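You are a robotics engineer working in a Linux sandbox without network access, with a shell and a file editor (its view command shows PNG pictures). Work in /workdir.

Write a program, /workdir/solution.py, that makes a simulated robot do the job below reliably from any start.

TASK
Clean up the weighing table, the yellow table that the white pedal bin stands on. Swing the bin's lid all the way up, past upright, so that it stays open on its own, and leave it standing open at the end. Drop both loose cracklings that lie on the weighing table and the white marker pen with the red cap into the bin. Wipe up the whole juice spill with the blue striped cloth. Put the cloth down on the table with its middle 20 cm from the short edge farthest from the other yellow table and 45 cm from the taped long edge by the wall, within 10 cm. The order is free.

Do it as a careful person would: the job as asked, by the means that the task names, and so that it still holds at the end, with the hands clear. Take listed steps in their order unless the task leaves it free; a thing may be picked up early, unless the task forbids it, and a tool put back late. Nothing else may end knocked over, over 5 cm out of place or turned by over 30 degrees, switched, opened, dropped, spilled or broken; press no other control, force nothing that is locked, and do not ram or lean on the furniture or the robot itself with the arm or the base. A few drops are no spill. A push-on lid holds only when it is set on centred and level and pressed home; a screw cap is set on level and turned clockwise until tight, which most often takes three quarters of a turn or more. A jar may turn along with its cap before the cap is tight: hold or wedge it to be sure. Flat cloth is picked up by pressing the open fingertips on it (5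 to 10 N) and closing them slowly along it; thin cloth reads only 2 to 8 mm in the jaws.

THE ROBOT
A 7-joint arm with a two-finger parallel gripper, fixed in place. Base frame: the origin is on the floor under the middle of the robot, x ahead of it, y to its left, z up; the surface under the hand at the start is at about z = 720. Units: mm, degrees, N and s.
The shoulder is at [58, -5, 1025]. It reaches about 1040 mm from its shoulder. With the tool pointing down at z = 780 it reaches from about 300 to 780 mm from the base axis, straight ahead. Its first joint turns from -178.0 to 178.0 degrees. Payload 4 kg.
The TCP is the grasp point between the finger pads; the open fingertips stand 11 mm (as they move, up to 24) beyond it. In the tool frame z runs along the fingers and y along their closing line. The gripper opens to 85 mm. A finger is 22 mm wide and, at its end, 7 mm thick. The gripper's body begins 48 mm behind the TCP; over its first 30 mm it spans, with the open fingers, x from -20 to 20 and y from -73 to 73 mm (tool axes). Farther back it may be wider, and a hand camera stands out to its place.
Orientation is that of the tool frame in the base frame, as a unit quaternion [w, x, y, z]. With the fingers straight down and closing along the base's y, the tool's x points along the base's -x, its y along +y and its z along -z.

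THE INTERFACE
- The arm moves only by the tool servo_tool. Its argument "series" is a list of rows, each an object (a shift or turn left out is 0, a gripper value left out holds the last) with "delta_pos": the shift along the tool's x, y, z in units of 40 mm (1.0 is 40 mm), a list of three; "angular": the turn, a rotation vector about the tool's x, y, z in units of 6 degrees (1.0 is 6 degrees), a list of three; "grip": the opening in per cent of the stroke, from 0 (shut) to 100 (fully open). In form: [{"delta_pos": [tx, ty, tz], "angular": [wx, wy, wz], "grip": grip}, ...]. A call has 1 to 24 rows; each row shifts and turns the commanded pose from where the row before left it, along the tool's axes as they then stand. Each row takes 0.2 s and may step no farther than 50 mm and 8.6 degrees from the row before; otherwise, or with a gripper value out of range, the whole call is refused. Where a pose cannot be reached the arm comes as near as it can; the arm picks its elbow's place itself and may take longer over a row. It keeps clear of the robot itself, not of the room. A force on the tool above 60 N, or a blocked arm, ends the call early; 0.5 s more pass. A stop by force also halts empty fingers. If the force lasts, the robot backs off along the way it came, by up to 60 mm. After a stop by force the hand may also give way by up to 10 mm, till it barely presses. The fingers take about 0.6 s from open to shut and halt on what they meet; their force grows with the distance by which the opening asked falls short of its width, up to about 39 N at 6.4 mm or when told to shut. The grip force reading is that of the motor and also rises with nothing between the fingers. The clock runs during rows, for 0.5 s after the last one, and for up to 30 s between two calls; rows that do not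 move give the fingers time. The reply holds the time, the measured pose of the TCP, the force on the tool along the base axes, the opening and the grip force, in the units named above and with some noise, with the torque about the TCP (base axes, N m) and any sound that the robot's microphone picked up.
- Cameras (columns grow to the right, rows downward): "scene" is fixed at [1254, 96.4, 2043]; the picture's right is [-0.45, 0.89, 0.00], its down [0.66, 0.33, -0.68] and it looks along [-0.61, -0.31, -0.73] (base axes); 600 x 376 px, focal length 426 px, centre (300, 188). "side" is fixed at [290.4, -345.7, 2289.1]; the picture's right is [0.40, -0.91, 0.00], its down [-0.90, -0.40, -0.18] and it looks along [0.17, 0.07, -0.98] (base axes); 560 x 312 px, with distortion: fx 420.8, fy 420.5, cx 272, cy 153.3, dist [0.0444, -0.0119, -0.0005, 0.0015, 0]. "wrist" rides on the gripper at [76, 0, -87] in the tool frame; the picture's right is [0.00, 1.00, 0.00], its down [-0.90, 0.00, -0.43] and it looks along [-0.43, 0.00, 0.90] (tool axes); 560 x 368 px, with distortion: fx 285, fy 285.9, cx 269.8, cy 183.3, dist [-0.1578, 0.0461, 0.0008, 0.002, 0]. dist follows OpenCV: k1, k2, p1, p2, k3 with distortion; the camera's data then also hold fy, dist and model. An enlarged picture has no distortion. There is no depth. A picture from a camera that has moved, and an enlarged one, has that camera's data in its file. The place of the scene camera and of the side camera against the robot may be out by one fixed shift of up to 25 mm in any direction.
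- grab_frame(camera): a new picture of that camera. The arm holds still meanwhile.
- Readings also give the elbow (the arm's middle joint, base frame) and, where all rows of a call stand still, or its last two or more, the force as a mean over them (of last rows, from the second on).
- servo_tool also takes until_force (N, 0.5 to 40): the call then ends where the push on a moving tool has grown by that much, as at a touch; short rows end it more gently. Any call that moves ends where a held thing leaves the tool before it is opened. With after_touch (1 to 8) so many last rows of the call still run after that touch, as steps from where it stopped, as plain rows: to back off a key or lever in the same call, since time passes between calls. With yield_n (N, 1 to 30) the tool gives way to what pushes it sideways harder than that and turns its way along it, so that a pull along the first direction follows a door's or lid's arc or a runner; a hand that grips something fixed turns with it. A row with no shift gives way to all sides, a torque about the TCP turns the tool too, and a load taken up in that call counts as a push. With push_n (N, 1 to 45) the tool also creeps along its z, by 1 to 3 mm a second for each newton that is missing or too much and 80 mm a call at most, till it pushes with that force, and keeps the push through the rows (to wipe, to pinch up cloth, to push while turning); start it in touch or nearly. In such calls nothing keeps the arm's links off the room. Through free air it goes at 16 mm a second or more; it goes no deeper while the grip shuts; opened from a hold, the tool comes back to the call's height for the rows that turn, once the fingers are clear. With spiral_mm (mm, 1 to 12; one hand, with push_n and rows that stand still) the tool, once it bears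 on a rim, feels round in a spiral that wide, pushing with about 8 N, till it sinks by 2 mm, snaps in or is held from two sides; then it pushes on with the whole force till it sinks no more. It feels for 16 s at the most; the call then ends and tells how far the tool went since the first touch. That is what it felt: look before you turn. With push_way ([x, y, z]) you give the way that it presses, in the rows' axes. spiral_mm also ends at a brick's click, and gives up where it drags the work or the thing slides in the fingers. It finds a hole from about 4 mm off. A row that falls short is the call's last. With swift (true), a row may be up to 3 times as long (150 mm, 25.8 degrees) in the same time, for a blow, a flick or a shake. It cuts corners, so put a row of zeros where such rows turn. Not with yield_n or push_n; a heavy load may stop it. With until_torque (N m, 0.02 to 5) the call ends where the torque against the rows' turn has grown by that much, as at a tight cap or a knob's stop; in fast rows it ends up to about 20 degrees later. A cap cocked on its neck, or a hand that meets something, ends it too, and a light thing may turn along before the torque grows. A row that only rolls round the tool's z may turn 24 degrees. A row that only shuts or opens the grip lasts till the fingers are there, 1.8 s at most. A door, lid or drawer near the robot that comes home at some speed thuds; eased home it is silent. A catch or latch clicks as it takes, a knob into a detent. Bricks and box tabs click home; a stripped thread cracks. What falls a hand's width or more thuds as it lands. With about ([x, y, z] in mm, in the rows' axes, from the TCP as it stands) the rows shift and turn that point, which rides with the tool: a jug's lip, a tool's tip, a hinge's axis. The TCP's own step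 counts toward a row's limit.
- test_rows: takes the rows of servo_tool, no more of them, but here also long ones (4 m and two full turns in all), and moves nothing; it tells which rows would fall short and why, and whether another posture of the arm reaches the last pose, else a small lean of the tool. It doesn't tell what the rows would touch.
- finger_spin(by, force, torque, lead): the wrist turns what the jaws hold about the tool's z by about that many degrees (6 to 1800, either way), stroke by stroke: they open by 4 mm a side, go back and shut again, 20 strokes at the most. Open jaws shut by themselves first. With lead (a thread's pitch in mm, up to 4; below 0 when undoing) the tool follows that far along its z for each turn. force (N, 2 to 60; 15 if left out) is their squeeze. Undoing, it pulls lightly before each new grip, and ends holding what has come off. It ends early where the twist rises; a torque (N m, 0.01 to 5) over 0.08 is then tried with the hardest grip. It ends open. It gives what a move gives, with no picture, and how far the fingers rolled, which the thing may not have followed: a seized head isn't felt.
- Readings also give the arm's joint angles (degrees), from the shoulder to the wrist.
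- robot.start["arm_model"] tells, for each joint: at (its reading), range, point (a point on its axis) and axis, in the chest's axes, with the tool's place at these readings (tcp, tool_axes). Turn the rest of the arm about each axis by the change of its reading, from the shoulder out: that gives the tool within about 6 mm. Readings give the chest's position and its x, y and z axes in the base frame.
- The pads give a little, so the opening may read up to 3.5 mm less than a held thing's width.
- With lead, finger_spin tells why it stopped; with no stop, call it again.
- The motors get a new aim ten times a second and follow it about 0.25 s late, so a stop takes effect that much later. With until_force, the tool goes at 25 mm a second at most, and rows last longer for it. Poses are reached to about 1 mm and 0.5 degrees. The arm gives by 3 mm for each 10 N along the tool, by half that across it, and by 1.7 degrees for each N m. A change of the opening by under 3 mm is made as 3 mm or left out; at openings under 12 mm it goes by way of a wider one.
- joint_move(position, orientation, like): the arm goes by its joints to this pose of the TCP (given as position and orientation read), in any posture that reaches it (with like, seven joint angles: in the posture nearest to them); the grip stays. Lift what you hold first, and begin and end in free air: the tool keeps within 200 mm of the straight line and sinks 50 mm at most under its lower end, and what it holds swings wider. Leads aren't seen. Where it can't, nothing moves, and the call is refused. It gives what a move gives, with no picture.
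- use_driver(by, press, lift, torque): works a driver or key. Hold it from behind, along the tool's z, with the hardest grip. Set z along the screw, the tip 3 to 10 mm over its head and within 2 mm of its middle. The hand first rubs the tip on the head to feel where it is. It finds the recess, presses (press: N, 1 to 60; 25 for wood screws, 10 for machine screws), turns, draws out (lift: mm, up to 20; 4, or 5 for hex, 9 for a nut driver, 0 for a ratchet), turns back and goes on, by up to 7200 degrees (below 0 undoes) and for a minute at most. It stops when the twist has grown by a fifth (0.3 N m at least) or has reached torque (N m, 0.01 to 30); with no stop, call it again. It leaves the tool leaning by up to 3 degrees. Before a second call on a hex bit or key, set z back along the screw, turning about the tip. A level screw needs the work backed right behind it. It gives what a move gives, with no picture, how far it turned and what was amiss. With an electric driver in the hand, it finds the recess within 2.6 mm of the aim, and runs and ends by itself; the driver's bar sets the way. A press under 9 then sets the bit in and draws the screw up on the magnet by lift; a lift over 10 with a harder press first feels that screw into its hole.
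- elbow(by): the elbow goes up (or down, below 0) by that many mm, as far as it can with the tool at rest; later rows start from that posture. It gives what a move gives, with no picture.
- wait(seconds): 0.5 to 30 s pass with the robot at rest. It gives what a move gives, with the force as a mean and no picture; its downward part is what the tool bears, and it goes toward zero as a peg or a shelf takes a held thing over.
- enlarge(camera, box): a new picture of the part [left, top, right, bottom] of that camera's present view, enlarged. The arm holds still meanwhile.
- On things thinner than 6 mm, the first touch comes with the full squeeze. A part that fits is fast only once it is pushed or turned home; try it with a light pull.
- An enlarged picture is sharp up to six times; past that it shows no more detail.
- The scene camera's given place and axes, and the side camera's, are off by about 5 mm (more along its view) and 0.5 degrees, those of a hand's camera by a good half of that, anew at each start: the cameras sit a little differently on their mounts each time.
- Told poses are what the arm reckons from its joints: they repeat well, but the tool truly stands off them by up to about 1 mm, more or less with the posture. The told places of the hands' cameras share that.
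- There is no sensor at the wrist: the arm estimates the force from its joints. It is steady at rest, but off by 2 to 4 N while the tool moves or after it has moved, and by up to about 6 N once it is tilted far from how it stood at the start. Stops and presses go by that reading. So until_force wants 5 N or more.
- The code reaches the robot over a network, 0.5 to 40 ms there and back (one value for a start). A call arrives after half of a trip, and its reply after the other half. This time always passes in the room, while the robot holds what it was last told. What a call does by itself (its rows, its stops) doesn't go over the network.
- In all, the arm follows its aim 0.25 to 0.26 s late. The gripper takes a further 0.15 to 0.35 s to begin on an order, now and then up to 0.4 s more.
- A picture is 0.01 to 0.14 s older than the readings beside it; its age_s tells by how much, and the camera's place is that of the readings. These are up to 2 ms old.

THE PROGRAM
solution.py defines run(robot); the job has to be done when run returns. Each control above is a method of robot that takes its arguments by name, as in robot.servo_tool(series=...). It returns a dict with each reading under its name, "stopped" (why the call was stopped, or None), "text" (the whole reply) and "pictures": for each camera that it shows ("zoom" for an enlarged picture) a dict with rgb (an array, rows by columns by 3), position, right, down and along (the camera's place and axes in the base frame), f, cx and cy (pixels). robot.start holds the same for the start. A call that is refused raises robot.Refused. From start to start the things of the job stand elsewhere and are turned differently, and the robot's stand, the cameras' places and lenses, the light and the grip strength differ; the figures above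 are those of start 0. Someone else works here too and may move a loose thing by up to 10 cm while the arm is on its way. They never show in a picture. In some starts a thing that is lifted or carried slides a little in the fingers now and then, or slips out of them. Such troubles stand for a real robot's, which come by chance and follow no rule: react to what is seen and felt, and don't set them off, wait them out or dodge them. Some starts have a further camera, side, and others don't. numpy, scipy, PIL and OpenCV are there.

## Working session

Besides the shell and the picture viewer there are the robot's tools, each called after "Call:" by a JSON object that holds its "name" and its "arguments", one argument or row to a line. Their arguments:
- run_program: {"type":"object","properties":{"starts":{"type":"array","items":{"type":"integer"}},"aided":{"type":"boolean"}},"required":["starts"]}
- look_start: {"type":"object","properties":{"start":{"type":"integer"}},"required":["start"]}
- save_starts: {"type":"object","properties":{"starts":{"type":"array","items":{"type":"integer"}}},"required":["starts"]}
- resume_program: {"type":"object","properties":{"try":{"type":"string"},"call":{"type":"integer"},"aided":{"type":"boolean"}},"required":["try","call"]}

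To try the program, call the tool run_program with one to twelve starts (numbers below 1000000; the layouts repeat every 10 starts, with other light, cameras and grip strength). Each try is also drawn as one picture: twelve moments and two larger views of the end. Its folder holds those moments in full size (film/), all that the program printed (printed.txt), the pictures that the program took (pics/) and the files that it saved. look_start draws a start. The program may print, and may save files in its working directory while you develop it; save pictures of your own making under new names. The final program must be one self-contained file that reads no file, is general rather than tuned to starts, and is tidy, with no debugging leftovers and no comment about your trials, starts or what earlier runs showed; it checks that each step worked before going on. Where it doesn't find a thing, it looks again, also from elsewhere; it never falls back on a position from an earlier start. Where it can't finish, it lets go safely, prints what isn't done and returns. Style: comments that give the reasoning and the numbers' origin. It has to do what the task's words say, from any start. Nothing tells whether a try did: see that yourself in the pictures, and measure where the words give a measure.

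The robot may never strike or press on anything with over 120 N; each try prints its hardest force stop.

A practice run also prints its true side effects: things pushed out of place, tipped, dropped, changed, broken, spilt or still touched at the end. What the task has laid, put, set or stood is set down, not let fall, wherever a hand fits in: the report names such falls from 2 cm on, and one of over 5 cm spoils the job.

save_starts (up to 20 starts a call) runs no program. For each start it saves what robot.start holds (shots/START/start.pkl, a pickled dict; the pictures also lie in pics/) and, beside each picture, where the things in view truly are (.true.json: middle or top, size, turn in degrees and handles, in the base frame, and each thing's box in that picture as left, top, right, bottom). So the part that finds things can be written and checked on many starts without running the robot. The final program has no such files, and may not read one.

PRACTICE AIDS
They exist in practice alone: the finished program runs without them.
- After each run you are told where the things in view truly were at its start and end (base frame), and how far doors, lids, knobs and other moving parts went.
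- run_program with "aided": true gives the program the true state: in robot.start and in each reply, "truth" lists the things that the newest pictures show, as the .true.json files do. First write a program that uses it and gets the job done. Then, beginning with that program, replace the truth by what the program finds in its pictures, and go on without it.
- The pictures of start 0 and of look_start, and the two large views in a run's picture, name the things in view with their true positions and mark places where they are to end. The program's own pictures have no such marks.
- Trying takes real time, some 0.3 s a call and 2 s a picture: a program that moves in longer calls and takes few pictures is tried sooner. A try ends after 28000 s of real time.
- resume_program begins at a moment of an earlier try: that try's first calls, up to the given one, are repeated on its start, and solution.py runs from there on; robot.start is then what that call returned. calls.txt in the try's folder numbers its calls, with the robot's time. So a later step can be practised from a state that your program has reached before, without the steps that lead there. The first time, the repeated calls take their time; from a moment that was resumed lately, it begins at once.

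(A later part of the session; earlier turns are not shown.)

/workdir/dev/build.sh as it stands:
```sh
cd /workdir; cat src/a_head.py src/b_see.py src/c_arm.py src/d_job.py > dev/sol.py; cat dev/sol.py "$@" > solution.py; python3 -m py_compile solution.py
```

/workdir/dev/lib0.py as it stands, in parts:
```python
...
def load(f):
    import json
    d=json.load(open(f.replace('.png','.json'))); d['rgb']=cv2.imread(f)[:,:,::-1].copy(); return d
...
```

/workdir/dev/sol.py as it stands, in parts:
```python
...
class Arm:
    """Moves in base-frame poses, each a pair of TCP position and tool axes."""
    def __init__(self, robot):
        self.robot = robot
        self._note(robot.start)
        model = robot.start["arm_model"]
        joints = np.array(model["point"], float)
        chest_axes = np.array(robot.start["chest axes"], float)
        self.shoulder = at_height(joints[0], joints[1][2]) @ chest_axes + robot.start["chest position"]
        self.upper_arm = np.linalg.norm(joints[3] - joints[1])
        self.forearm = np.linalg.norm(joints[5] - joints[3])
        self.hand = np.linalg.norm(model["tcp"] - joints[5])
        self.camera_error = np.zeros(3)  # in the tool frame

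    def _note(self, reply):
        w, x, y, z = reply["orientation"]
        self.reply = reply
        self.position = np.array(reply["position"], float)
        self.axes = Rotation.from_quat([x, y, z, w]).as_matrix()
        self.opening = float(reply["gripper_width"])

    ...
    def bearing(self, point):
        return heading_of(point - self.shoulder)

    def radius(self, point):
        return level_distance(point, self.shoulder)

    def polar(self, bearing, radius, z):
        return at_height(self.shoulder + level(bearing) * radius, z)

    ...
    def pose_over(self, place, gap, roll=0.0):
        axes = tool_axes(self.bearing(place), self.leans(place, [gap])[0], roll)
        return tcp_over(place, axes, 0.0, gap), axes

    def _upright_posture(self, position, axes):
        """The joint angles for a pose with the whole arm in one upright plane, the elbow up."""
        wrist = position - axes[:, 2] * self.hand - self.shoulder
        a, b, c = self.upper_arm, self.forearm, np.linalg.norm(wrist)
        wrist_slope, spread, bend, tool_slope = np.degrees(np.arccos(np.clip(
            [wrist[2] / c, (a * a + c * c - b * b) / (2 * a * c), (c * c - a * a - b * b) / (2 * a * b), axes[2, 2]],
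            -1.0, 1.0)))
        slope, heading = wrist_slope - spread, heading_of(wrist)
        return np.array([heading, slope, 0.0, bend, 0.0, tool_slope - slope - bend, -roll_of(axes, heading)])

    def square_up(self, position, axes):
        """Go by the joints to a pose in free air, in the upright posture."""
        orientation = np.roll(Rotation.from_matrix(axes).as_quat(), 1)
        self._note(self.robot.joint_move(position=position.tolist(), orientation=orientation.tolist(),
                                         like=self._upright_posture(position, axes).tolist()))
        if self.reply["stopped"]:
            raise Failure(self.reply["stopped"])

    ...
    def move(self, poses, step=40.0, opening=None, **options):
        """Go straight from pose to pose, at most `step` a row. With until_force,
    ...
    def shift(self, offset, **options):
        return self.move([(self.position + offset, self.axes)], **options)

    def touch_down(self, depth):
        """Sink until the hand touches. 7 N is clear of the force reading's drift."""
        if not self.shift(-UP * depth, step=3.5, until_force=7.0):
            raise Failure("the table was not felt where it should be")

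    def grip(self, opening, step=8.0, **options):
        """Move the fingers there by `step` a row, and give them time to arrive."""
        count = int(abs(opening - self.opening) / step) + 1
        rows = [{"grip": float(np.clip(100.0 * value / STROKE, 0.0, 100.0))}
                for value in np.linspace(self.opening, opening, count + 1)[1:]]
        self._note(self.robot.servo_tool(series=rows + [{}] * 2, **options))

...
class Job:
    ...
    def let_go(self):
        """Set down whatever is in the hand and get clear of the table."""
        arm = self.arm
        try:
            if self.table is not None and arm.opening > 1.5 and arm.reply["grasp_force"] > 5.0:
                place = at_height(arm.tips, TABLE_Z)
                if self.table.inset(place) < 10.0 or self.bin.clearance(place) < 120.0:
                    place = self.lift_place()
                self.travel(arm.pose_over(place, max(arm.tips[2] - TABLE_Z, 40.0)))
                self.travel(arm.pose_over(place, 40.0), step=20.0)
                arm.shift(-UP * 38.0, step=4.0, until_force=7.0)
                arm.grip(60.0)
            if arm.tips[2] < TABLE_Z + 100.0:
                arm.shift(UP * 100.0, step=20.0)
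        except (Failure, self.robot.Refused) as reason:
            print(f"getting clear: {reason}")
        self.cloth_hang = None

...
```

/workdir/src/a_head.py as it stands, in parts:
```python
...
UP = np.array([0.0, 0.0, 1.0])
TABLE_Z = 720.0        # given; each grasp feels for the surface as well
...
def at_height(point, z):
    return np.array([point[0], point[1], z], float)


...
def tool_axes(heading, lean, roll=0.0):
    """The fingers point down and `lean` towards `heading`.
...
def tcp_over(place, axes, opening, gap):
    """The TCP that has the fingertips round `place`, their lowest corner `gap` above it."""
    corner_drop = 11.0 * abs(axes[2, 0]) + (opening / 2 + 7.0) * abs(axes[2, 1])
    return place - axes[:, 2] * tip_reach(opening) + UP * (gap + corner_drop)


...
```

Call:
{"name": "run_program", "arguments": {
  "starts": [30,31,32,33,34,36,37,38,39]
}}

```text
start 30: the program ran to its end; ended at 162 s after 87 calls; force stops 0; side effects: none; picture: runs/011_start30/film.png
truly, at the start (base frame, mm): pedal bin lid middle [599.0, -469.0, 1083.0], turned to -0.0 degrees (shut 0.0, open 94.0); pork crackling middle [391.0, 116.0, 727.0], turned -168.0 degrees; pedal bin middle [600.0, -470.0, 892.0], turned -135.0 degrees; pork crackling middle [374.0, 5.0, 726.0], turned -81.0 degrees; marker pen middle [440.0, 170.0, 729.0], turned -180.0 degrees; dish cloth middle [699.0, -49.0, 721.0], its own corners [[875.0, -185.0, 721.0], [835.0, 116.0, 721.0], [533.0, 81.0, 721.0], [573.0, -219.0, 721.0]], 100% lying open; weighing table top [730.0, -300.0, 720.0], turned 90.0 degrees
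truly, at the end (base frame, mm): pedal bin lid middle [705.0, -575.0, 1194.0], turned to 94.0 degrees (shut 0.0, open 94.0); pork crackling middle [574.0, -407.0, 751.0], turned -162.0 degrees; pedal bin middle [600.0, -470.0, 892.0], turned -135.0 degrees; pork crackling middle [655.0, -450.0, 750.0], turned 114.0 degrees; marker pen middle [604.0, -477.0, 753.0], turned 137.0 degrees; dish cloth middle [699.0, -49.0, 721.0], its own corners [[875.0, -185.0, 721.0], [835.0, 116.0, 721.0], [533.0, 81.0, 721.0], [573.0, -219.0, 721.0]], 100% lying open; weighing table top [730.0, -300.0, 720.0], turned 90.0 degrees
truly, parts that move: pedal bin lid turns from 0 (shut) to 94 (open) degrees: -0 at the start, -0 to 94 on the way, 94 at the end; pedal turns from 0 (shut) to 6 (open) degrees: -0 at the start, -0 to -0 on the way, -0 at the end
Done.

start 31: the program ran to its end; ended at 155 s after 85 calls; force stops 0; side effects: none; picture: runs/011_start31/film.png
truly, at the start (base frame, mm): pedal bin lid middle [549.0, -519.0, 1083.0], turned to -0.0 degrees (shut 0.0, open 94.0); pork crackling middle [335.0, 42.0, 727.0], turned 73.0 degrees; pedal bin middle [550.0, -520.0, 892.0], turned -135.0 degrees; pork crackling middle [335.0, -190.0, 726.0], turned -45.0 degrees; marker pen middle [390.0, 120.0, 729.0], turned -180.0 degrees; dish cloth middle [649.0, -99.0, 721.0], its own corners [[825.0, -235.0, 721.0], [785.0, 66.0, 721.0], [483.0, 31.0, 721.0], [523.0, -269.0, 721.0]], 100% lying open; weighing table top [680.0, -350.0, 720.0], turned 90.0 degrees
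truly, at the end (base frame, mm): pedal bin lid middle [655.0, -625.0, 1194.0], turned to 94.0 degrees (shut 0.0, open 94.0); pork crackling middle [551.0, -473.0, 749.0], turned 146.0 degrees; pedal bin middle [550.0, -520.0, 892.0], turned -135.0 degrees; pork crackling middle [580.0, -590.0, 749.0], turned -28.0 degrees; marker pen middle [554.0, -520.0, 753.0], turned 134.0 degrees; dish cloth middle [649.0, -99.0, 721.0], its own corners [[825.0, -235.0, 721.0], [785.0, 66.0, 721.0], [483.0, 31.0, 721.0], [523.0, -269.0, 721.0]], 100% lying open; weighing table top [680.0, -350.0, 720.0], turned 90.0 degrees
truly, parts that move: pedal bin lid turns from 0 (shut) to 94 (open) degrees: -0 at the start, -0 to 94 on the way, 94 at the end; pedal turns from 0 (shut) to 6 (open) degrees: -0 at the start, -0 to -0 on the way, -0 at the end
Done.

start 32: the program ran to its end; ended at 175 s after 97 calls; force stops 0; side effects: dish cloth was laid on the spill, not wiped over it; picture: runs/011_start32/film.png
truly, at the start (base frame, mm): pedal bin lid middle [549.0, -469.0, 1083.0], turned to -0.0 degrees (shut 0.0, open 94.0); pork crackling middle [306.0, 132.0, 727.0], turned 3.0 degrees; pedal bin middle [550.0, -470.0, 892.0], turned -135.0 degrees; pork crackling middle [390.0, -109.0, 726.0], turned -170.0 degrees; marker pen middle [390.0, 170.0, 729.0], turned -180.0 degrees; dish cloth middle [649.0, -49.0, 721.0], its own corners [[825.0, -185.0, 721.0], [785.0, 116.0, 721.0], [483.0, 81.0, 721.0], [523.0, -219.0, 721.0]], 100% lying open; weighing table top [680.0, -300.0, 720.0], turned 90.0 degrees
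truly, at the end (base frame, mm): pedal bin lid middle [655.0, -575.0, 1194.0], turned to 94.0 degrees (shut 0.0, open 94.0); pork crackling middle [513.0, -561.0, 750.0], turned 79.0 degrees; pedal bin middle [550.0, -470.0, 892.0], turned -135.0 degrees; pork crackling middle [627.0, -484.0, 749.0], turned 30.0 degrees; marker pen middle [555.0, -473.0, 753.0], turned 136.0 degrees; dish cloth middle [649.0, -49.0, 721.0], its own corners [[825.0, -185.0, 721.0], [785.0, 116.0, 721.0], [483.0, 81.0, 721.0], [524.0, -219.0, 721.0]], 100% lying open; weighing table top [680.0, -300.0, 720.0], turned 90.0 degrees
truly, parts that move: pedal bin lid turns from 0 (shut) to 94 (open) degrees: -0 at the start, -0 to 94 on the way, 94 at the end; pedal turns from 0 (shut) to 6 (open) degrees: -0 at the start, -0 to -0 on the way, -0 at the end
crackling: stopped in row 20: the held thing left the tool; the commanded pose is now the measured one
Done.

start 33: the program ran to its end; ended at 174 s after 98 calls; force stops 0; side effects: dish cloth was laid on the spill, not wiped over it; picture: runs/011_start33/film.png
truly, at the start (base frame, mm): pedal bin lid middle [21.0, -685.0, 1083.0], turned to -0.0 degrees (shut 0.0, open 94.0); pork crackling middle [346.0, -46.0, 727.0], turned -20.0 degrees; pedal bin middle [21.0, -686.0, 892.0], turned -180.0 degrees; pork crackling middle [150.0, -229.0, 726.0], turned 61.0 degrees; marker pen middle [361.0, -120.0, 729.0], turned 135.0 degrees; dish cloth middle [389.0, -458.0, 721.0], its own corners [[417.0, -678.0, 721.0], [602.0, -438.0, 721.0], [364.0, -249.0, 721.0], [180.0, -489.0, 721.0]], 100% lying open; weighing table top [233.0, -658.0, 720.0], turned 45.0 degrees
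truly, at the end (base frame, mm): pedal bin lid middle [21.0, -834.0, 1194.0], turned to 94.0 degrees (shut 0.0, open 94.0); pork crackling middle [-7.0, -686.0, 751.0], turned -56.0 degrees; pedal bin middle [21.0, -686.0, 892.0], turned 180.0 degrees; pork crackling middle [-70.0, -673.0, 749.0], turned 159.0 degrees; marker pen middle [27.0, -691.0, 753.0], turned 88.0 degrees; dish cloth middle [389.0, -458.0, 721.0], its own corners [[417.0, -678.0, 721.0], [602.0, -438.0, 721.0], [364.0, -249.0, 721.0], [180.0, -489.0, 721.0]], 100% lying open; weighing table top [233.0, -658.0, 720.0], turned 45.0 degrees
truly, parts that move: pedal bin lid turns from 0 (shut) to 94 (open) degrees: -0 at the start, -0 to 94 on the way, 94 at the end; pedal turns from 0 (shut) to 6 (open) degrees: -0 at the start, -0 to -0 on the way, -0 at the end
crackling: stopped in row 11: the held thing left the tool; the commanded pose is now the measured one
Done.

start 34: the program ran to its end; ended at 159 s after 86 calls; force stops 0; side effects: none; picture: runs/011_start34/film.png
truly, at the start (base frame, mm): pedal bin lid middle [549.0, -469.0, 1083.0], turned to -0.0 degrees (shut 0.0, open 94.0); pork crackling middle [377.0, 231.0, 727.0], turned -80.0 degrees; pedal bin middle [550.0, -470.0, 892.0], turned -135.0 degrees; pork crackling middle [306.0, -204.0, 726.0], turned 89.0 degrees; marker pen middle [390.0, 170.0, 729.0], turned -180.0 degrees; dish cloth middle [649.0, -49.0, 721.0], its own corners [[825.0, -185.0, 721.0], [785.0, 116.0, 721.0], [483.0, 81.0, 721.0], [523.0, -219.0, 721.0]], 100% lying open; weighing table top [680.0, -300.0, 720.0], turned 90.0 degrees
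truly, at the end (base frame, mm): pedal bin lid middle [655.0, -575.0, 1194.0], turned to 94.0 degrees (shut 0.0, open 94.0); pork crackling middle [571.0, -471.0, 751.0], turned 144.0 degrees; pedal bin middle [550.0, -470.0, 892.0], turned -135.0 degrees; pork crackling middle [567.0, -438.0, 749.0], turned 98.0 degrees; marker pen middle [563.0, -489.0, 752.0], turned -41.0 degrees; dish cloth middle [649.0, -49.0, 721.0], its own corners [[825.0, -185.0, 721.0], [785.0, 116.0, 721.0], [483.0, 81.0, 721.0], [523.0, -219.0, 721.0]], 100% lying open; weighing table top [680.0, -300.0, 720.0], turned 90.0 degrees
truly, parts that move: pedal bin lid turns from 0 (shut) to 94 (open) degrees: -0 at the start, -0 to 94 on the way, 94 at the end; pedal turns from 0 (shut) to 6 (open) degrees: -0 at the start, -0 to -0 on the way, -0 at the end
Done.

start 36: the program ran to its end; ended at 178 s after 102 calls; force stops 0; side effects: none; picture: runs/011_start36/film.png
truly, at the start (base frame, mm): pedal bin lid middle [21.0, -685.0, 1083.0], turned to -0.0 degrees (shut 0.0, open 94.0); pork crackling middle [316.0, -232.0, 727.0], turned -167.0 degrees; pedal bin middle [21.0, -686.0, 892.0], turned -180.0 degrees; pork crackling middle [140.0, -211.0, 726.0], turned -53.0 degrees; marker pen middle [361.0, -120.0, 729.0], turned 135.0 degrees; dish cloth middle [389.0, -458.0, 721.0], its own corners [[417.0, -678.0, 721.0], [602.0, -438.0, 721.0], [364.0, -249.0, 721.0], [180.0, -489.0, 721.0]], 100% lying open; weighing table top [233.0, -658.0, 720.0], turned 45.0 degrees
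truly, at the end (base frame, mm): pedal bin lid middle [21.0, -834.0, 1194.0], turned to 94.0 degrees (shut 0.0, open 94.0); pork crackling middle [73.0, -771.0, 750.0], turned -24.0 degrees; pedal bin middle [21.0, -686.0, 892.0], turned 180.0 degrees; pork crackling middle [-52.0, -730.0, 750.0], turned -115.0 degrees; marker pen middle [29.0, -691.0, 752.0], turned 87.0 degrees; dish cloth middle [389.0, -458.0, 721.0], its own corners [[417.0, -678.0, 721.0], [602.0, -438.0, 721.0], [364.0, -249.0, 721.0], [180.0, -489.0, 721.0]], 100% lying open; weighing table top [233.0, -658.0, 720.0], turned 45.0 degrees
truly, parts that move: pedal bin lid turns from 0 (shut) to 94 (open) degrees: -0 at the start, -0 to 94 on the way, 94 at the end; pedal turns from 0 (shut) to 6 (open) degrees: -0 at the start, -0 to -0 on the way, -0 at the end
crackling: a finger came down on top of something
crackling: stopped in row 4: the held thing left the tool; the commanded pose is now the measured one
Done.

start 37: the program ran to its end; ended at 184 s after 100 calls; force stops 0; side effects: none; picture: runs/011_start37/film.png
truly, at the start (base frame, mm): pedal bin lid middle [499.0, -469.0, 1083.0], turned to -0.0 degrees (shut 0.0, open 94.0); pork crackling middle [353.0, 233.0, 727.0], turned -46.0 degrees; pedal bin middle [500.0, -470.0, 892.0], turned -135.0 degrees; pork crackling middle [275.0, -283.0, 726.0], turned -110.0 degrees; marker pen middle [340.0, 170.0, 729.0], turned -180.0 degrees; dish cloth middle [599.0, -49.0, 721.0], its own corners [[775.0, -185.0, 721.0], [735.0, 116.0, 721.0], [433.0, 81.0, 721.0], [473.0, -219.0, 721.0]], 100% lying open; weighing table top [630.0, -300.0, 720.0], turned 90.0 degrees
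truly, at the end (base frame, mm): pedal bin lid middle [605.0, -575.0, 1194.0], turned to 94.0 degrees (shut 0.0, open 94.0); pork crackling middle [536.0, -382.0, 751.0], turned 127.0 degrees; pedal bin middle [500.0, -470.0, 892.0], turned -135.0 degrees; pork crackling middle [484.0, -432.0, 749.0], turned -48.0 degrees; marker pen middle [490.0, -481.0, 754.0], turned 138.0 degrees; dish cloth middle [599.0, -49.0, 721.0], its own corners [[775.0, -185.0, 721.0], [735.0, 116.0, 721.0], [433.0, 81.0, 721.0], [473.0, -219.0, 721.0]], 100% lying open; weighing table top [630.0, -300.0, 720.0], turned 90.0 degrees
truly, parts that move: pedal bin lid turns from 0 (shut) to 94 (open) degrees: -0 at the start, -0 to 94 on the way, 94 at the end; pedal turns from 0 (shut) to 6 (open) degrees: -0 at the start, -0 to -0 on the way, -0 at the end
crackling: stopped in row 9: the held thing left the tool; the commanded pose is now the measured one
Done.

start 38: the program ran to its end; ended at 163 s after 87 calls; force stops 0; side effects: none; picture: runs/011_start38/film.png
truly, at the start (base frame, mm): pedal bin lid middle [549.0, -469.0, 1083.0], turned to -0.0 degrees (shut 0.0, open 94.0); pork crackling middle [470.0, 224.0, 727.0], turned -79.0 degrees; pedal bin middle [550.0, -470.0, 892.0], turned -135.0 degrees; pork crackling middle [416.0, 81.0, 726.0], turned -70.0 degrees; marker pen middle [390.0, 170.0, 729.0], turned -180.0 degrees; dish cloth middle [649.0, -49.0, 721.0], its own corners [[825.0, -185.0, 721.0], [785.0, 116.0, 721.0], [483.0, 81.0, 721.0], [523.0, -219.0, 721.0]], 100% lying open; weighing table top [680.0, -300.0, 720.0], turned 90.0 degrees
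truly, at the end (base frame, mm): pedal bin lid middle [655.0, -575.0, 1194.0], turned to 94.0 degrees (shut 0.0, open 94.0); pork crackling middle [628.0, -411.0, 751.0], turned -125.0 degrees; pedal bin middle [550.0, -470.0, 892.0], turned -135.0 degrees; pork crackling middle [607.0, -478.0, 750.0], turned 121.0 degrees; marker pen middle [555.0, -472.0, 753.0], turned 135.0 degrees; dish cloth middle [649.0, -49.0, 721.0], its own corners [[825.0, -185.0, 721.0], [785.0, 116.0, 721.0], [483.0, 81.0, 721.0], [523.0, -219.0, 721.0]], 100% lying open; weighing table top [680.0, -300.0, 720.0], turned 90.0 degrees
truly, parts that move: pedal bin lid turns from 0 (shut) to 94 (open) degrees: -0 at the start, -0 to 94 on the way, 94 at the end; pedal turns from 0 (shut) to 6 (open) degrees: -0 at the start, -0 to -0 on the way, -0 at the end
Done.

start 39: the program ran to its end; ended at 174 s after 100 calls; force stops 0; side effects: crackling broken; crackling broken; picture: runs/011_start39/film.png
truly, at the start (base frame, mm): pedal bin lid middle [499.0, -469.0, 1083.0], turned to -0.0 degrees (shut 0.0, open 94.0); pork crackling middle [285.0, -117.0, 727.0], turned 162.0 degrees; pedal bin middle [500.0, -470.0, 892.0], turned -135.0 degrees; pork crackling middle [275.0, -186.0, 726.0], turned 142.0 degrees; marker pen middle [340.0, 170.0, 729.0], turned -180.0 degrees; dish cloth middle [599.0, -49.0, 721.0], its own corners [[775.0, -185.0, 721.0], [735.0, 116.0, 721.0], [433.0, 81.0, 721.0], [473.0, -219.0, 721.0]], 100% lying open; weighing table top [630.0, -300.0, 720.0], turned 90.0 degrees
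truly, at the end (base frame, mm): pedal bin lid middle [605.0, -575.0, 1194.0], turned to 94.0 degrees (shut 0.0, open 94.0); pork crackling middle [419.0, -474.0, 751.0], turned 32.0 degrees; pedal bin middle [500.0, -470.0, 892.0], turned -135.0 degrees; pork crackling middle [409.0, -510.0, 749.0], turned -148.0 degrees; marker pen middle [506.0, -476.0, 753.0], turned 133.0 degrees; dish cloth middle [599.0, -49.0, 721.0], its own corners [[775.0, -185.0, 721.0], [735.0, 116.0, 721.0], [433.0, 81.0, 721.0], [473.0, -219.0, 721.0]], 100% lying open; weighing table top [630.0, -300.0, 720.0], turned 90.0 degrees
truly, parts that move: pedal bin lid turns from 0 (shut) to 94 (open) degrees: -0 at the start, -0 to 94 on the way, 94 at the end; pedal turns from 0 (shut) to 6 (open) degrees: -0 at the start, -0 to -0 on the way, -0 at the end
marker: the fingers did not close on it
Done.
```

```bash
cd /workdir; for s in 32 33 36 39; do echo == $s; grep -v "plan_grasp\|grip(65\|check_lid\|open_lid\|survey" runs/011_start$s/trace.txt | sed 's/; the commanded pose is now the measured one//; s/crackling/cr/; s/  */ /g' | cut -c1-170; done
```

```text
== 32
 33.7 calibrate() -> None | tips [395.6 -29.9 863.4] w 85.2 q [-53 38 -70 119 45 55 43] [-1.1 1.1 -0. ]
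 35.9 elbow [-53 38 -70 119 45 55 43] -> [-28 22 -28 120 15 42 75] z 1358 -> 1417 moved 0.5 None
 42.7 measure_bin() -> None | tips [ 416.9 -342.2 1267.2] w 85.2 q [-43 -2 1 80 0 62 0] [ 549.4 -470.1 720. ] 135.0
 66.2 nearest(cr,View,[ 383. -109.9 720. ]) -> S([ 388.1 -108.9],0.21) | tips [ 381.5 -109.6 883.5] w 85.2 q [-31 17 -15 119 6 44 -6] 
 68.4 nearest(cr,View,[ 388.1 -108.9 720. ]) -> S([ 387.6 -108.5],0.31) | tips [ 387.8 -109.2 813.6] w 85.2 q [-17 26 3 123 -2 31 -58] 
 72.3 touch_down(31.0) -> None | tips [ 388.3 -108.8 720. ] w 50.4 q [-18 39 2 126 -4 15 -56] 
 76.3 grip(8.0) -> None | tips [ 388. -108.8 720. ] w 26.0 q [-17 38 2 126 -4 16 -56] 
 77.6 pick(cr,S([ 388.1 -108.9],0.21),View) -> None | tips [ 388. -109.1 764.7] w 26.0 q [-16 31 3 125 -4 24 -56] 
 87.6 carry_to_bin(cr) -> None | tips [ 550.4 -470.2 1156.4] w 26.0 q [-48 36 -10 38 7 83 -2] 
 92.3 bin_one(cr) -> None | tips [ 546.9 -466.5 1167.8] w 85.2 q [-47 36 -8 38 6 83 -2] 
 97.6 nearest(cr,View,[300.9 126.6 720. ]) -> S([303. 129.4],0.21) | tips [300.4 127.3 886.5] w 85.2 q [ -6 12 -38 129 10 42 -12] 
 98.6 nearest(cr,View,[303. 129.4 720. ]) -> S([302.3 129.2],0.21) | tips [305. 130.1 815.4] w 85.2 q [ 7 28 -28 126 19 39 -33] 
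 102.5 touch_down(31.0) -> None | tips [306.3 129.9 722.4] w 50.4 q [ 15 40 -17 130 28 22 -40] 
 105.7 grip(8.0) -> None | tips [305.8 130.1 723.1] w 26.0 q [ 15 39 -17 130 28 23 -40] 
 107.8 pick(cr,S([303. 129.4],0.21),View) -> None | tips [305.3 130.2 766.9] w 24.8 q [ 11 32 -23 128 23 31 -36] 
 112.2 carry_to_bin(cr) -> EXC stopped in row 20: the held thing left the tool | tips [ 594.7 -202.7 770.1] w 0.0 q [-29 52 -16 77 15 54 -10] 
 112.2 bin_one(cr) -> EXC stopped in row 20: the held thing left the tool | tips [ 594.7 -202.7 770.1] w 0.0 q [-29 52 -16 77 15 54 -10] 
 114.0 let_go() -> None | tips [ 594.5 -202.5 869.9] w 0.0 q [-29 44 -16 71 12 67 -8] 
 117.4 nearest(marker,View,[386. 167.1 720. ]) -> S([386.5 169.4],0.82) | tips [385.4 167.4 886.1] w 85.2 q [ 1 23 -35 114 17 48 -18] 
 118.8 nearest(marker,View,[386.5 169.4 720. ]) -> S([385. 170.4],0.75) | tips [387. 169.2 813.7] w 85.2 q [ 11 30 -21 118 18 35 -46] 
 123.1 touch_down(36.0) -> None | tips [384.9 170.7 720.1] w 39.6 q [ 18 40 -13 122 24 20 -51] 
 126.0 grip(8.0) -> None | tips [385. 170.7 720.3] w 16.8 q [ 18 40 -13 122 24 21 -51] 
 127.3 pick(marker,S([386.5 169.4],0.82),View) -> None | tips [385.2 170.6 765.4] w 16.8 q [ 15 34 -17 120 21 28 -48] 
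 138.7 carry_to_bin(marker) -> None | tips [ 549.6 -469.9 1153.4] w 16.4 q [-50 36 -16 39 11 82 -4] 
 144.0 bin_one(marker) -> None | tips [ 545.4 -466.3 1166.3] w 85.2 q [-49 36 -14 38 10 83 -4] 
 148.5 nearest(cr,View,[ 594.7 -202.7 720. ]) -> S([ 580.3 -171.8],0.38) | tips [ 595.1 -202.2 883.8] w 85.2 q [-32 45 -23 71 18 67 -12] 
 149.5 nearest(cr,View,[ 580.3 -171.8 720. ]) -> S([ 579.3 -171.8],0.38) | tips [ 580.4 -172.4 814.3] w 85.2 q [-31 47 -23 82 21 55 -9] 
 153.3 touch_down(31.0) -> None | tips [ 579.3 -170.8 721.8] w 50.4 q [-30 55 -21 84 25 46 -12] 
 156.8 grip(8.0) -> None | tips [ 578.9 -171.3 722. ] w 28.0 q [-31 54 -22 84 24 46 -12] 
 158.1 pick(cr,S([ 580.3 -171.8],0.38),View) -> None | tips [ 579.2 -170.9 766.9] w 28.0 q [-31 50 -23 83 22 51 -10] 
 166.1 carry_to_bin(cr) -> None | tips [ 550.5 -470.8 1155.3] w 28.0 q [-51 36 -20 38 14 83 -5] 
 170.6 bin_one(cr) -> None | tips [ 546.6 -466.8 1167.3] w 85.2 q [-51 36 -20 38 15 83 -6] 
== 33
 33.4 calibrate() -> None | tips [ 235.1 -270.5 864.6] w 85.1 q [-103 32 -63 122 38 49 49] [ 3.6 -2.8 0. ]
 35.3 elbow [-103 32 -63 122 38 49 49] -> [-82 20 -30 123 15 41 74] z 1387 -> 1421 moved 0.3 None
 41.7 measure_bin() -> None | tips [ 36.5 -500. 1266.2] w 85.1 q [-94 -2 -2 80 0 62 0] [ 22.2 -687.6 720. ] 90.0
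 65.0 nearest(cr,View,[ 151.2 -233.5 720. ]) -> S([ 148.6 -227.9],0.35) | tips [ 149.8 -232.4 884.9] w 84.8 q [-67 8 3 132 0 43 1] 
 66.0 nearest(cr,View,[ 148.6 -227.9 720. ]) -> S([ 148. -228.1],0.37) | tips [ 150.2 -231.5 815.7] w 84.8 q [-69 25 0 127 0 41 0] 
 69.8 touch_down(31.0) -> None | tips [ 149. -231.6 722.9] w 49.9 q [-69 39 0 130 -1 25 1] 
 73.1 grip(8.0) -> None | tips [ 147.9 -230.9 723.6] w 28.8 q [-68 38 1 130 0 26 1] 
 74.4 pick(cr,S([ 148.6 -227.9],0.35),View) -> None | tips [ 148.1 -230.5 768.4] w 28.8 q [-68 31 1 129 0 34 1] 
 80.0 carry_to_bin(cr) -> EXC stopped in row 11: the held thing left the tool | tips [ 226.3 -517.5 996.8] w 0.0 q [-70 32 4 66 -2 80 1] 
 80.0 bin_one(cr) -> EXC stopped in row 11: the held thing left the tool | tips [ 226.3 -517.5 996.8] w 0.0 q [-70 32 4 66 -2 80 1] 
 80.0 let_go() -> None | tips [ 226.3 -517.5 996.8] w 0.0 q [-70 32 4 66 -2 80 1] 
 81.4 nearest(cr,View,[ 226.3 -517.5 720. ]) -> S([ 218.1 -485.6],0.40) | tips [ 226.2 -517.3 883.5] w 84.8 q [-70 39 4 79 -3 62 2] 
 82.9 nearest(cr,View,[ 218.1 -485.6 720. ]) -> S([ 217.5 -485.6],0.40) | tips [ 218.6 -485.2 814.2] w 84.8 q [-74 41 -4 91 3 48 28] 
 86.5 touch_down(31.0) -> None | tips [ 217.3 -486.2 721.4] w 49.9 q [-74 49 -3 93 4 38 27] 
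 90.3 grip(8.0) -> None | tips [ 217.1 -485.9 722.1] w 25.9 q [-74 49 -3 93 4 38 27] 
 91.6 pick(cr,S([ 218.1 -485.6],0.40),View) -> None | tips [ 217. -485.7 766.2] w 25.9 q [-74 44 -3 92 3 44 28] 
 100.0 carry_to_bin(cr) -> None | tips [ 23.7 -688.9 1156.8] w 25.9 q [-89 37 13 35 -10 84 4] 
 104.7 bin_one(cr) -> None | tips [ 24.3 -683.5 1168.7] w 85.1 q [-90 37 11 35 -9 84 3] 
 110.2 nearest(marker,View,[ 367.4 -120.5 720. ]) -> S([ 359.6 -119.7],1.00) | tips [ 367. -120.9 884.2] w 85.1 q [-33 16 -14 120 6 44 -6] 
 111.3 nearest(marker,View,[ 359.6 -119.7 720. ]) -> S([ 359.1 -119.3],0.95) | tips [ 360.1 -119.6 813.9] w 85.1 q [-28 25 -8 127 6 30 -30] 
 115.8 touch_down(36.0) -> None | tips [ 359.8 -119.1 720.4] w 40.8 q [-24 37 -3 130 9 12 -32] 
 118.6 grip(8.0) -> None | tips [ 359.8 -119.4 720.4] w 16.3 q [-24 37 -3 130 9 12 -32] 
 119.9 pick(marker,S([ 359.6 -119.7],1.00),View) -> None | tips [ 360.2 -119.5 765.7] w 16.3 q [-26 30 -5 129 7 21 -31] 
 131.2 carry_to_bin(marker) -> None | tips [ 20.4 -687.2 1156.3] w 16.3 q [-93 37 1 34 -1 84 0] 
 136.0 bin_one(marker) -> None | tips [ 20.6 -681.9 1169.3] w 85.1 q [-92 37 3 34 -2 85 1] 
 142.6 nearest(cr,View,[351.7 -47.2 720. ]) -> S([344.9 -48.4],0.20) | tips [350.5 -47.4 884.8] w 85.1 q [-36 14 -31 126 10 43 -12] 
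 144.2 nearest(cr,View,[344.9 -48.4 720. ]) -> S([345.3 -47.6],0.23) | tips [347.1 -48.2 815. ] w 85.1 q [-23 26 -17 126 12 36 -48] 
 147.9 touch_down(31.0) -> None | tips [345.8 -48.4 723.1] w 50.4 q [-16 38 -9 130 17 18 -53] 
 151.9 grip(8.0) -> None | tips [345.8 -48.2 722.6] w 24.8 q [-16 38 -9 130 17 19 -53] 
 153.2 pick(cr,S([344.9 -48.4],0.20),View) -> None | tips [345.4 -48.1 768.4] w 24.8 q [-20 30 -13 129 14 28 -50] 
 165.4 carry_to_bin(cr) -> None | tips [ 22.6 -689. 1153.8] w 23.7 q [-95 38 -7 34 5 85 -1] 
 170.1 bin_one(cr) -> None | tips [ 23.1 -683.4 1165.3] w 85.1 q [-96 38 -7 34 5 84 -2] 
== 36
 33.0 calibrate() -> None | tips [ 230.6 -267.9 863.3] w 85.3 q [-108 36 -71 123 44 53 43] [ 0.8 -4. -0. ]
 35.2 elbow [-108 36 -71 123 44 53 43] -> [-81 19 -28 124 14 40 75] z 1369 -> 1423 moved 0.7 None
 41.3 measure_bin() -> None | tips [ 34.7 -497.3 1265.7] w 85.3 q [-94 -2 -1 81 0 61 0] [ 19.9 -686. 720. ] 88.0
 65.7 nearest(cr,View,[ 317.1 -228.7 720. ]) -> S([ 312.6 -228.4],0.25) | tips [ 315.9 -228.6 883.6] w 85.3 q [-56 18 -17 118 8 45 -8] 
 66.7 nearest(cr,View,[ 312.6 -228.4 720. ]) -> S([ 312.5 -229.3],0.21) | tips [ 311.4 -228.7 814.1] w 85.3 q [-53 27 -14 123 12 32 -12] 
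 71.2 touch_down(31.0) -> None | tips [ 313.5 -228.7 720.8] w 50.4 q [-47 39 -6 127 16 15 -15] 
 75.0 grip(8.0) -> None | tips [ 313.4 -228.7 720.5] w 23.9 q [-47 38 -7 127 16 16 -15] 
 76.3 pick(cr,S([ 312.6 -228.4],0.25),View) -> None | tips [ 313.7 -228.3 765.5] w 23.9 q [-50 31 -10 126 13 24 -13] 
 87.1 carry_to_bin(cr) -> None | tips [ 20.4 -686.6 1155. ] w 22.4 q [-93 37 0 35 0 84 0] 
 91.8 bin_one(cr) -> None | tips [ 20.9 -681. 1167.9] w 85.3 q [-94 37 -1 35 1 84 0] 
 97.2 nearest(cr,View,[ 142.7 -210. 720. ]) -> S([ 138.1 -209.6],0.34) | tips [ 143.9 -210.7 886.6] w 85.3 q [-84 8 -17 131 3 47 -3] 
 98.2 nearest(cr,View,[ 138.1 -209.6 720. ]) -> S([ 138.3 -209.8],0.30) | tips [ 138.9 -213.3 816.1] w 85.3 q [-80 26 -14 128 8 43 -9] 
 101.5 touch_down(31.0) -> None | tips [ 137.4 -210.7 732.4] w 50.4 q [-76 38 -9 131 11 28 -12] 
 101.5 pick(cr,S([ 138.1 -209.6],0.34),View) -> EXC a finger came down on top of something | tips [ 137.4 -210.7 732.4] w 50.4 q [-76 38 -9 131 11 28 -12] 
 101.5 bin_one(cr) -> EXC a finger came down on top of something | tips [ 137.4 -210.7 732.4] w 50.4 q [-76 38 -9 131 11 28 -12] 
 103.2 let_go() -> None | tips [ 137.8 -209.5 832.5] w 50.4 q [-80 22 -13 127 6 48 -7] 
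 106.0 nearest(marker,View,[ 361.5 -116. 720. ]) -> S([ 356.8 -119.2],0.93) | tips [ 361.3 -116.9 883.5] w 85.3 q [-47 18 -31 121 13 44 -14] 
 108.1 nearest(marker,View,[ 356.8 -119.2 720. ]) -> S([ 357.1 -119. ],0.95) | tips [ 357.2 -118.7 814. ] w 85.3 q [-38 26 -20 127 17 30 -41] 
 112.5 touch_down(36.0) -> None | tips [ 356.9 -118.9 720.3] w 40.3 q [-29 38 -9 130 24 13 -47] 
 115.3 grip(8.0) -> None | tips [ 357. -118.9 720.7] w 16.9 q [-29 38 -9 130 24 14 -47] 
 116.6 pick(marker,S([ 356.8 -119.2],0.93),View) -> None | tips [ 357.5 -118.8 765.1] w 16.4 q [-34 31 -15 129 20 23 -44] 
 127.9 carry_to_bin(marker) -> None | tips [ 20.1 -686.4 1155.7] w 16.4 q [-98 37 -12 35 9 84 -3] 
 133.0 bin_one(marker) -> None | tips [ 20.8 -680.3 1168. ] w 85.3 q [-97 37 -12 35 9 84 -3] 
 138.3 nearest(cr,View,[ 138.3 -209.8 720. ]) -> S([ 138.1 -209.7],0.33) | tips [ 140. -212.2 885. ] w 85.3 q [-94 11 -27 129 6 49 -8] 
 139.7 nearest(cr,View,[ 138.1 -209.7 720. ]) -> S([ 137.9 -210. ],0.33) | tips [ 138.9 -215.2 817.4] w 85.3 q [-91 28 -27 128 16 44 5] 
 143.2 touch_down(31.0) -> None | tips [ 140.4 -212.3 726.4] w 50.4 q [-84 41 -19 131 26 29 -3] 
 146.2 grip(8.0) -> None | tips [ 139.6 -210.6 726.3] w 25.5 q [-84 40 -20 131 25 29 -3] 
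 147.6 pick(cr,S([ 138.1 -209.7],0.33),View) -> EXC stopped in row 4: the held thing left the tool | tips [ 139.7 -211.4 771.1] w 13.5 q [-88 33 -25 129 20 38 2] 
 147.6 bin_one(cr) -> EXC stopped in row 4: the held thing left the tool | tips [ 139.7 -211.4 771.1] w 13.5 q [-88 33 -25 129 20 38 2] 
 149.3 let_go() -> None | tips [ 139.8 -211. 871. ] w 0.0 q [-95 18 -31 123 9 57 12] 
 150.6 nearest(cr,View,[ 137.9 -210. 720. ]) -> S([ 140.1 -245.3],0.27) | tips [ 138.7 -212.2 885.4] w 85.3 q [-93 11 -26 130 6 49 -7] 
 151.6 nearest(cr,View,[ 140.1 -245.3 720. ]) -> S([ 140. -245.7],0.28) | tips [ 140.1 -247.4 815. ] w 85.3 q [-89 26 -22 128 15 39 -16] 
 155.4 touch_down(31.0) -> None | tips [ 140.6 -246. 722.3] w 49.9 q [-82 39 -13 131 21 22 -22] 
 158.6 grip(8.0) -> None | tips [ 140.4 -245.5 722.9] w 27.6 q [-82 38 -13 131 21 22 -21] 
 159.9 pick(cr,S([ 140.1 -245.3],0.27),View) -> None | tips [ 140.8 -246. 767.7] w 27.6 q [-86 31 -18 130 17 31 -18] 
 169.9 carry_to_bin(cr) -> None | tips [ 20.4 -687.5 1154.1] w 27.3 q [-98 38 -16 34 12 85 -4] 
 174.2 bin_one(cr) -> None | tips [ 20.8 -682.4 1166.2] w 85.3 q [-98 38 -16 34 12 84 -4] 
== 39
 32.4 calibrate() -> None | tips [353.7 -29.4 865.7] w 85.3 q [-60 37 -77 127 46 54 39] [ 0.2 -1.2 -0. ]
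 34.7 elbow [-60 37 -77 127 46 54 39] -> [-34 17 -34 127 15 39 74] z 1366 -> 1427 moved 1.0 None
 41.4 measure_bin() -> None | tips [ 371.4 -336.6 1266.2] w 85.3 q [-52 -7 -4 84 -1 63 1] [ 500.6 -473. 720. ] 135.0
 65.0 nearest(cr,View,[ 287.9 -117.8 720. ]) -> S([ 285.8 -116.5],0.29) | tips [ 287.9 -117.3 884.2] w 85.3 q [-28 8 0 131 0 43 1] 
 66.0 nearest(cr,View,[ 285.8 -116.5 720. ]) -> S([ 286.2 -116.8],0.31) | tips [ 288.6 -118.5 815.3] w 85.3 q [-29 25 -2 127 1 40 -1] 
 69.8 touch_down(31.0) -> None | tips [ 286.5 -117. 722.7] w 49.9 q [-28 39 -1 130 1 23 -1] 
 72.8 grip(8.0) -> None | tips [ 285.4 -116.3 722.6] w 23.1 q [-28 38 -1 130 1 24 -1] 
 74.1 pick(cr,S([ 285.8 -116.5],0.29),View) -> None | tips [ 284.8 -115.6 767.9] w 23.1 q [-28 30 -1 129 1 33 -1] 
 84.4 carry_to_bin(cr) -> None | tips [ 501.3 -474.1 1154.9] w 22.9 q [-45 36 6 34 -4 92 2] 
 89.2 bin_one(cr) -> None | tips [ 498.3 -471.3 1167.2] w 85.3 q [-46 36 4 34 -3 92 1] 
 93.4 nearest(cr,View,[ 275.1 -190. 720. ]) -> S([ 273.6 -189.4],0.29) | tips [ 274. -190.4 884.7] w 85.3 q [-40 11 3 128 -1 42 2] 
 94.4 nearest(cr,View,[ 273.6 -189.4 720. ]) -> S([ 273. -188.8],0.27) | tips [ 275.8 -190.4 815.1] w 85.3 q [-43 24 -2 128 2 34 10] 
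 98.2 touch_down(31.0) -> None | tips [ 272.5 -189.4 721.6] w 50.4 q [-42 38 -1 131 2 17 10] 
 101.5 grip(8.0) -> None | tips [ 272.7 -189.6 722. ] w 23.7 q [-42 37 -1 131 3 18 10] 
 103.3 pick(cr,S([ 273.6 -189.4],0.29),View) -> None | tips [ 272.5 -189.4 766.7] w 22.9 q [-43 30 -2 129 2 27 10] 
 113.4 carry_to_bin(cr) -> None | tips [ 501.4 -473.5 1154.4] w 22.9 q [-45 36 5 35 -4 91 2] 
 118.2 bin_one(cr) -> None | tips [ 498. -470.2 1166.2] w 85.3 q [-46 36 3 35 -2 91 1] 
 123.6 nearest(marker,View,[341.5 169.2 720. ]) -> S([339.5 166.3],0.92) | tips [342.4 168.1 884. ] w 85.3 q [ 10 17 -26 120 11 44 -11] 
 125.0 nearest(marker,View,[339.5 166.3 720. ]) -> S([337. 166.9],0.82) | tips [338.8 166.3 813.5] w 85.3 q [ 20 25 -14 126 12 30 -42] 
 129.4 touch_down(36.0) -> None | tips [338.2 166.9 720. ] w 39.5 q [ 27 38 -5 130 16 13 -47] 
 132.8 grip(8.0) -> None | tips [338.2 167. 720.4] w 7.3 q [ 27 37 -5 130 16 13 -47] 
 135.9 grip(40.0) -> None | tips [338.2 167. 722.5] w 40.3 q [ 27 37 -5 130 16 13 -47] 
 135.9 pick(marker,S([339.5 166.3],0.92),View) -> EXC the fingers did not close on it | tips [338.2 167. 722.5] w 40.3 q [ 27 37 -5 130 16 13 -47] 
 135.9 bin_one(marker) -> EXC the fingers did not close on it | tips [338.2 167. 722.5] w 40.3 q [ 27 37 -5 130 16 13 -47] 
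 137.7 let_go() -> None | tips [338.1 166.7 823.3] w 40.3 q [ 20 22 -14 126 10 33 -41] 
 139.0 nearest(marker,View,[337. 166.9 720. ]) -> None | tips [337.2 166.8 883.5] w 85.3 q [ 11 16 -24 121 10 44 -10] 
 143.3 nearest(marker,View,[428.5 207.5 720. ]) -> S([426.5 207.1],0.90) | tips [426.6 207.8 883. ] w 85.3 q [ 13 28 -23 103 14 52 -13] 
 144.7 nearest(marker,View,[426.5 207.1 720. ]) -> S([424.1 206.6],0.83) | tips [427.7 206.2 814.2] w 85.3 q [ 21 33 -12 109 10 39 -41] 
 149.1 touch_down(36.0) -> None | tips [423.1 206.9 720.1] w 40.8 q [ 24 43 -8 112 13 26 -43] 
 152.9 grip(8.0) -> None | tips [423.5 207.2 720.4] w 16.9 q [ 24 42 -8 112 13 26 -43] 
 154.3 pick(marker,S([426.5 207.1],0.90),View) -> None | tips [423.6 207. 765.5] w 16.9 q [ 22 37 -10 111 11 33 -42] 
 165.6 carry_to_bin(marker) -> None | tips [ 501. -473.4 1153.1] w 16.4 q [-48 36 -3 34 2 91 -1] 
 170.3 bin_one(marker) -> None | tips [ 498.7 -470.1 1165.7] w 85.3 q [-49 36 -5 34 3 92 -1] 
```

```bash
cd /workdir && grep -h "grip(8\|EXC" runs/011_start3[01478]/trace.txt | cut -c1-150; cat > dev/exp1.py <<'EOF'

np.set_printoptions(precision=1, suppress=True, linewidth=200)
def run(robot):
    arm=Arm(robot)
    print(robot.start['arm_model']['range'], arm.hand, arm.upper_arm, arm.forearm)
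    tr=robot.start['truth']
    cr=[np.array(t['middle'],float) for t in tr if 'crackling' in t['name']]
    cr=min(cr,key=arm.radius); place=at_height(cr,TABLE_Z); b=arm.bearing(place); r=arm.radius(place)
    print('r',r)
    arm.square_up(arm.polar(b,400,1250),tool_axes(b,0))
    arm.square_up(*arm.pose_over(place,150))
    for dist in (315,295,280,268,258):
        lean=-np.degrees(np.arcsin((dist-r)/(arm.hand+24)))
        ax=tool_axes(b,lean)
        try:
            for gap in (80,20,80):
                arm.move([(tcp_over(place,ax,50,gap),ax)],step=15,opening=50)
                print(dist,round(lean,1),gap,np.rint(arm.reply['joint angles']),arm.position-tcp_over(place,ax,50,gap))
        except Failure as e: print(dist,e, arm.reply['text'][:300])
    lean=-np.degrees(np.arcsin((285-r)/(arm.hand+24))); ax=tool_axes(b,lean)
    arm.square_up(tcp_over(place,ax,50,100),ax)
    arm.move([(tcp_over(place,ax,50,21),ax)],step=15)
    arm.touch_down(31)
    print('touch',arm.tips,arm.reply['force'])
    arm.shift(UP*2.5)
    for w in np.arange(38.6,13,-3.2):
        arm._note(robot.servo_tool(series=[{'grip':w/.85},{},{}]))
        print('ask %.1f got %.1f F %.1f'%(w,arm.opening,arm.reply['grasp_force']),arm.reply['force'],arm.tips, arm.reply['text'][arm.reply['text'].find('heard'):][:30] if 'heard' in arm.reply['text'] else '')
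    arm._note(robot.servo_tool(series=[{'grip':0},{},{}]))
    print('shut got %.1f F %.1f'%(arm.opening,arm.reply['grasp_force']),'heard' in arm.reply['text'])
    arm.grip(50); arm.shift(UP*80)
EOF
python3 -c "
import json;print(json.load(open('/workdir/shots/0/pics/000_scene.true.json'))[1] if isinstance(json.load(open('/workdir/shots/0/pics/000_scene.true.json')),list) else list(json.load(open('/workdir/shots/0/pics/000_scene.true.json')).items())[:1])" | cut -c1-600; grep -n "truth" dev/*.py | head -5; sh dev/build.sh dev/exp1.py
```

```text
  76.8 grip(8.0) -> None | tips [387.4 115.2 720.6] w 27.6 q [  6  40 -19 126  39  20  -8] 
 109.7 grip(8.0) -> None | tips [373.3   2.5 721.6] w 27.6 q [-10  38 -14 130  31  16 -31] 
 140.4 grip(8.0) -> None | tips [436.2 168.7 720.4] w 16.4 q [ 11  44 -19 113  29  28 -52] 
  74.2 grip(8.0) -> None | tips [336.7  40.3 721.5] w 24.4 q [  1  38  -9 132  17  18 -17] 
 104.3 grip(8.0) -> None | tips [ 335.5 -190.7  720.8] w 25.3 q [-38  38  -5 128  11  15  -4] 
 134.2 grip(8.0) -> None | tips [389.3 118.4 720.5] w 16.7 q [ 13  39  -9 125  21  17 -40] 
  73.7 grip(8.0) -> None | tips [ 308.3 -205.7  722.3] w 20.8 q [-44  37  -6 130  16  13  26] 
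 105.5 grip(8.0) -> None | tips [374.4 226.8 720.6] w 24.8 q [ 26  41 -13 118  22  24 -21] 
 138.0 grip(8.0) -> None | tips [390.3 169.2 720.5] w 16.3 q [ 20  40  -9 121  17  20 -44] 
  74.2 grip(8.0) -> None | tips [ 273.6 -283.   721. ] w 28.3 q [-51  38   3 125  -8  17  20] 
 112.6 grip(8.0) -> None | tips [349.2 229.6 720.8] w 24.4 q [ 29  40 -13 122  24  20 -23] 
 115.9 carry_to_bin(crackling) -> EXC stopped in row 9: the held thing left the tool; the commanded pose is now the measured one | tips [492.4 116.6 7
 115.9 bin_one(crackling) -> EXC stopped in row 9: the held thing left the tool; the commanded pose is now the measured one | tips [492.4 116.6 767. ]
 128.0 grip(8.0) -> None | tips [336.6 168.3 720.4] w 16.5 q [ 27  37  -5 130  14  13 -45] 
 161.6 grip(8.0) -> None | tips [464.9 143.7 721.2] w 28.8 q [  7  45 -18 109  26  30 -23] 
  76.6 grip(8.0) -> None | tips [417.7  79.2 723. ] w 23.2 q [  2  40 -14 122  26  20 -24] 
 109.0 grip(8.0) -> None | tips [466.6 220.4 720.8] w 23.2 q [ 14  48 -22 103  29  35 -25] 
 141.4 grip(8.0) -> None | tips [387.7 170.6 720.9] w 16.3 q [ 16  41 -16 121  28  22 -54] 
[('time_s', 0.0)]
dev/e1.py:3:    print([k for k in robot.start]); print(robot.start.get('truth'))
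dev/e1.py:5:    lid=truth(robot.start,'pedal bin lid')[0]
dev/e2.py:6:    lid=truth(robot.start,'pedal bin lid')[0]
dev/e2.py:27:        a.show(ang); o=robot.grab_frame(camera='wrist'); print(truth(o,'pedal bin lid')[0]['now'],truth(o,'pedal bin')[:1], a.o.get('sound'))
dev/e3.py:4:    b=np.array(truth(o,'pedal bin')[0]['centre'])
```

```bash
cd /workdir && grep -n -A3 "def truth" dev/lib0.py; sed -i "s/np.array(t\['middle'\],float) for t in tr if 'crackling' in t\['name'\]/np.array(t['centre'],float) for t in tr if 'crackling' in t['name']/" dev/exp1.py; python3 -c "
import json;d=json.load(open('/workdir/shots/0/pics/000_scene.true.json'));print(d.keys());print([v for k,v in d.items() if k!='time_s'][0][:2])"; sh dev/build.sh dev/exp1.py
```

```text
40:def truth(o,name): return [t for t in o.get('truth',[]) if t['name']==name]
41-class Model:
42-    def __init__(s,start):
43-        m=start['arm_model']; s.at=np.array(m['at']); s.range=np.array(m['range'])
dict_keys(['time_s', 'things'])
[{'name': 'pedal bin lid', 'centre': [599.0, -469.0, 1083.0], 'handles': [[503.0, -373.0, 1071.0]], 'moves': 'turns', 'axis': [0.71, 0.71, 0.0], 'pivot': [688.0, -558.0, 1069.0], 'now': -0.0, 'shut_open': [0.0, 94.0], 'box': [186, 171, 277, 235]}, {'name': 'pork crackling', 'centre': [391.0, 116.0, 727.0], 'size': [27.0, 28.0, 13.0], 'yaw': -168.0, 'tilt': 0, 'foot_top_z': [720.0, 733.0], 'box': [411, 281, 420, 288]}]
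```

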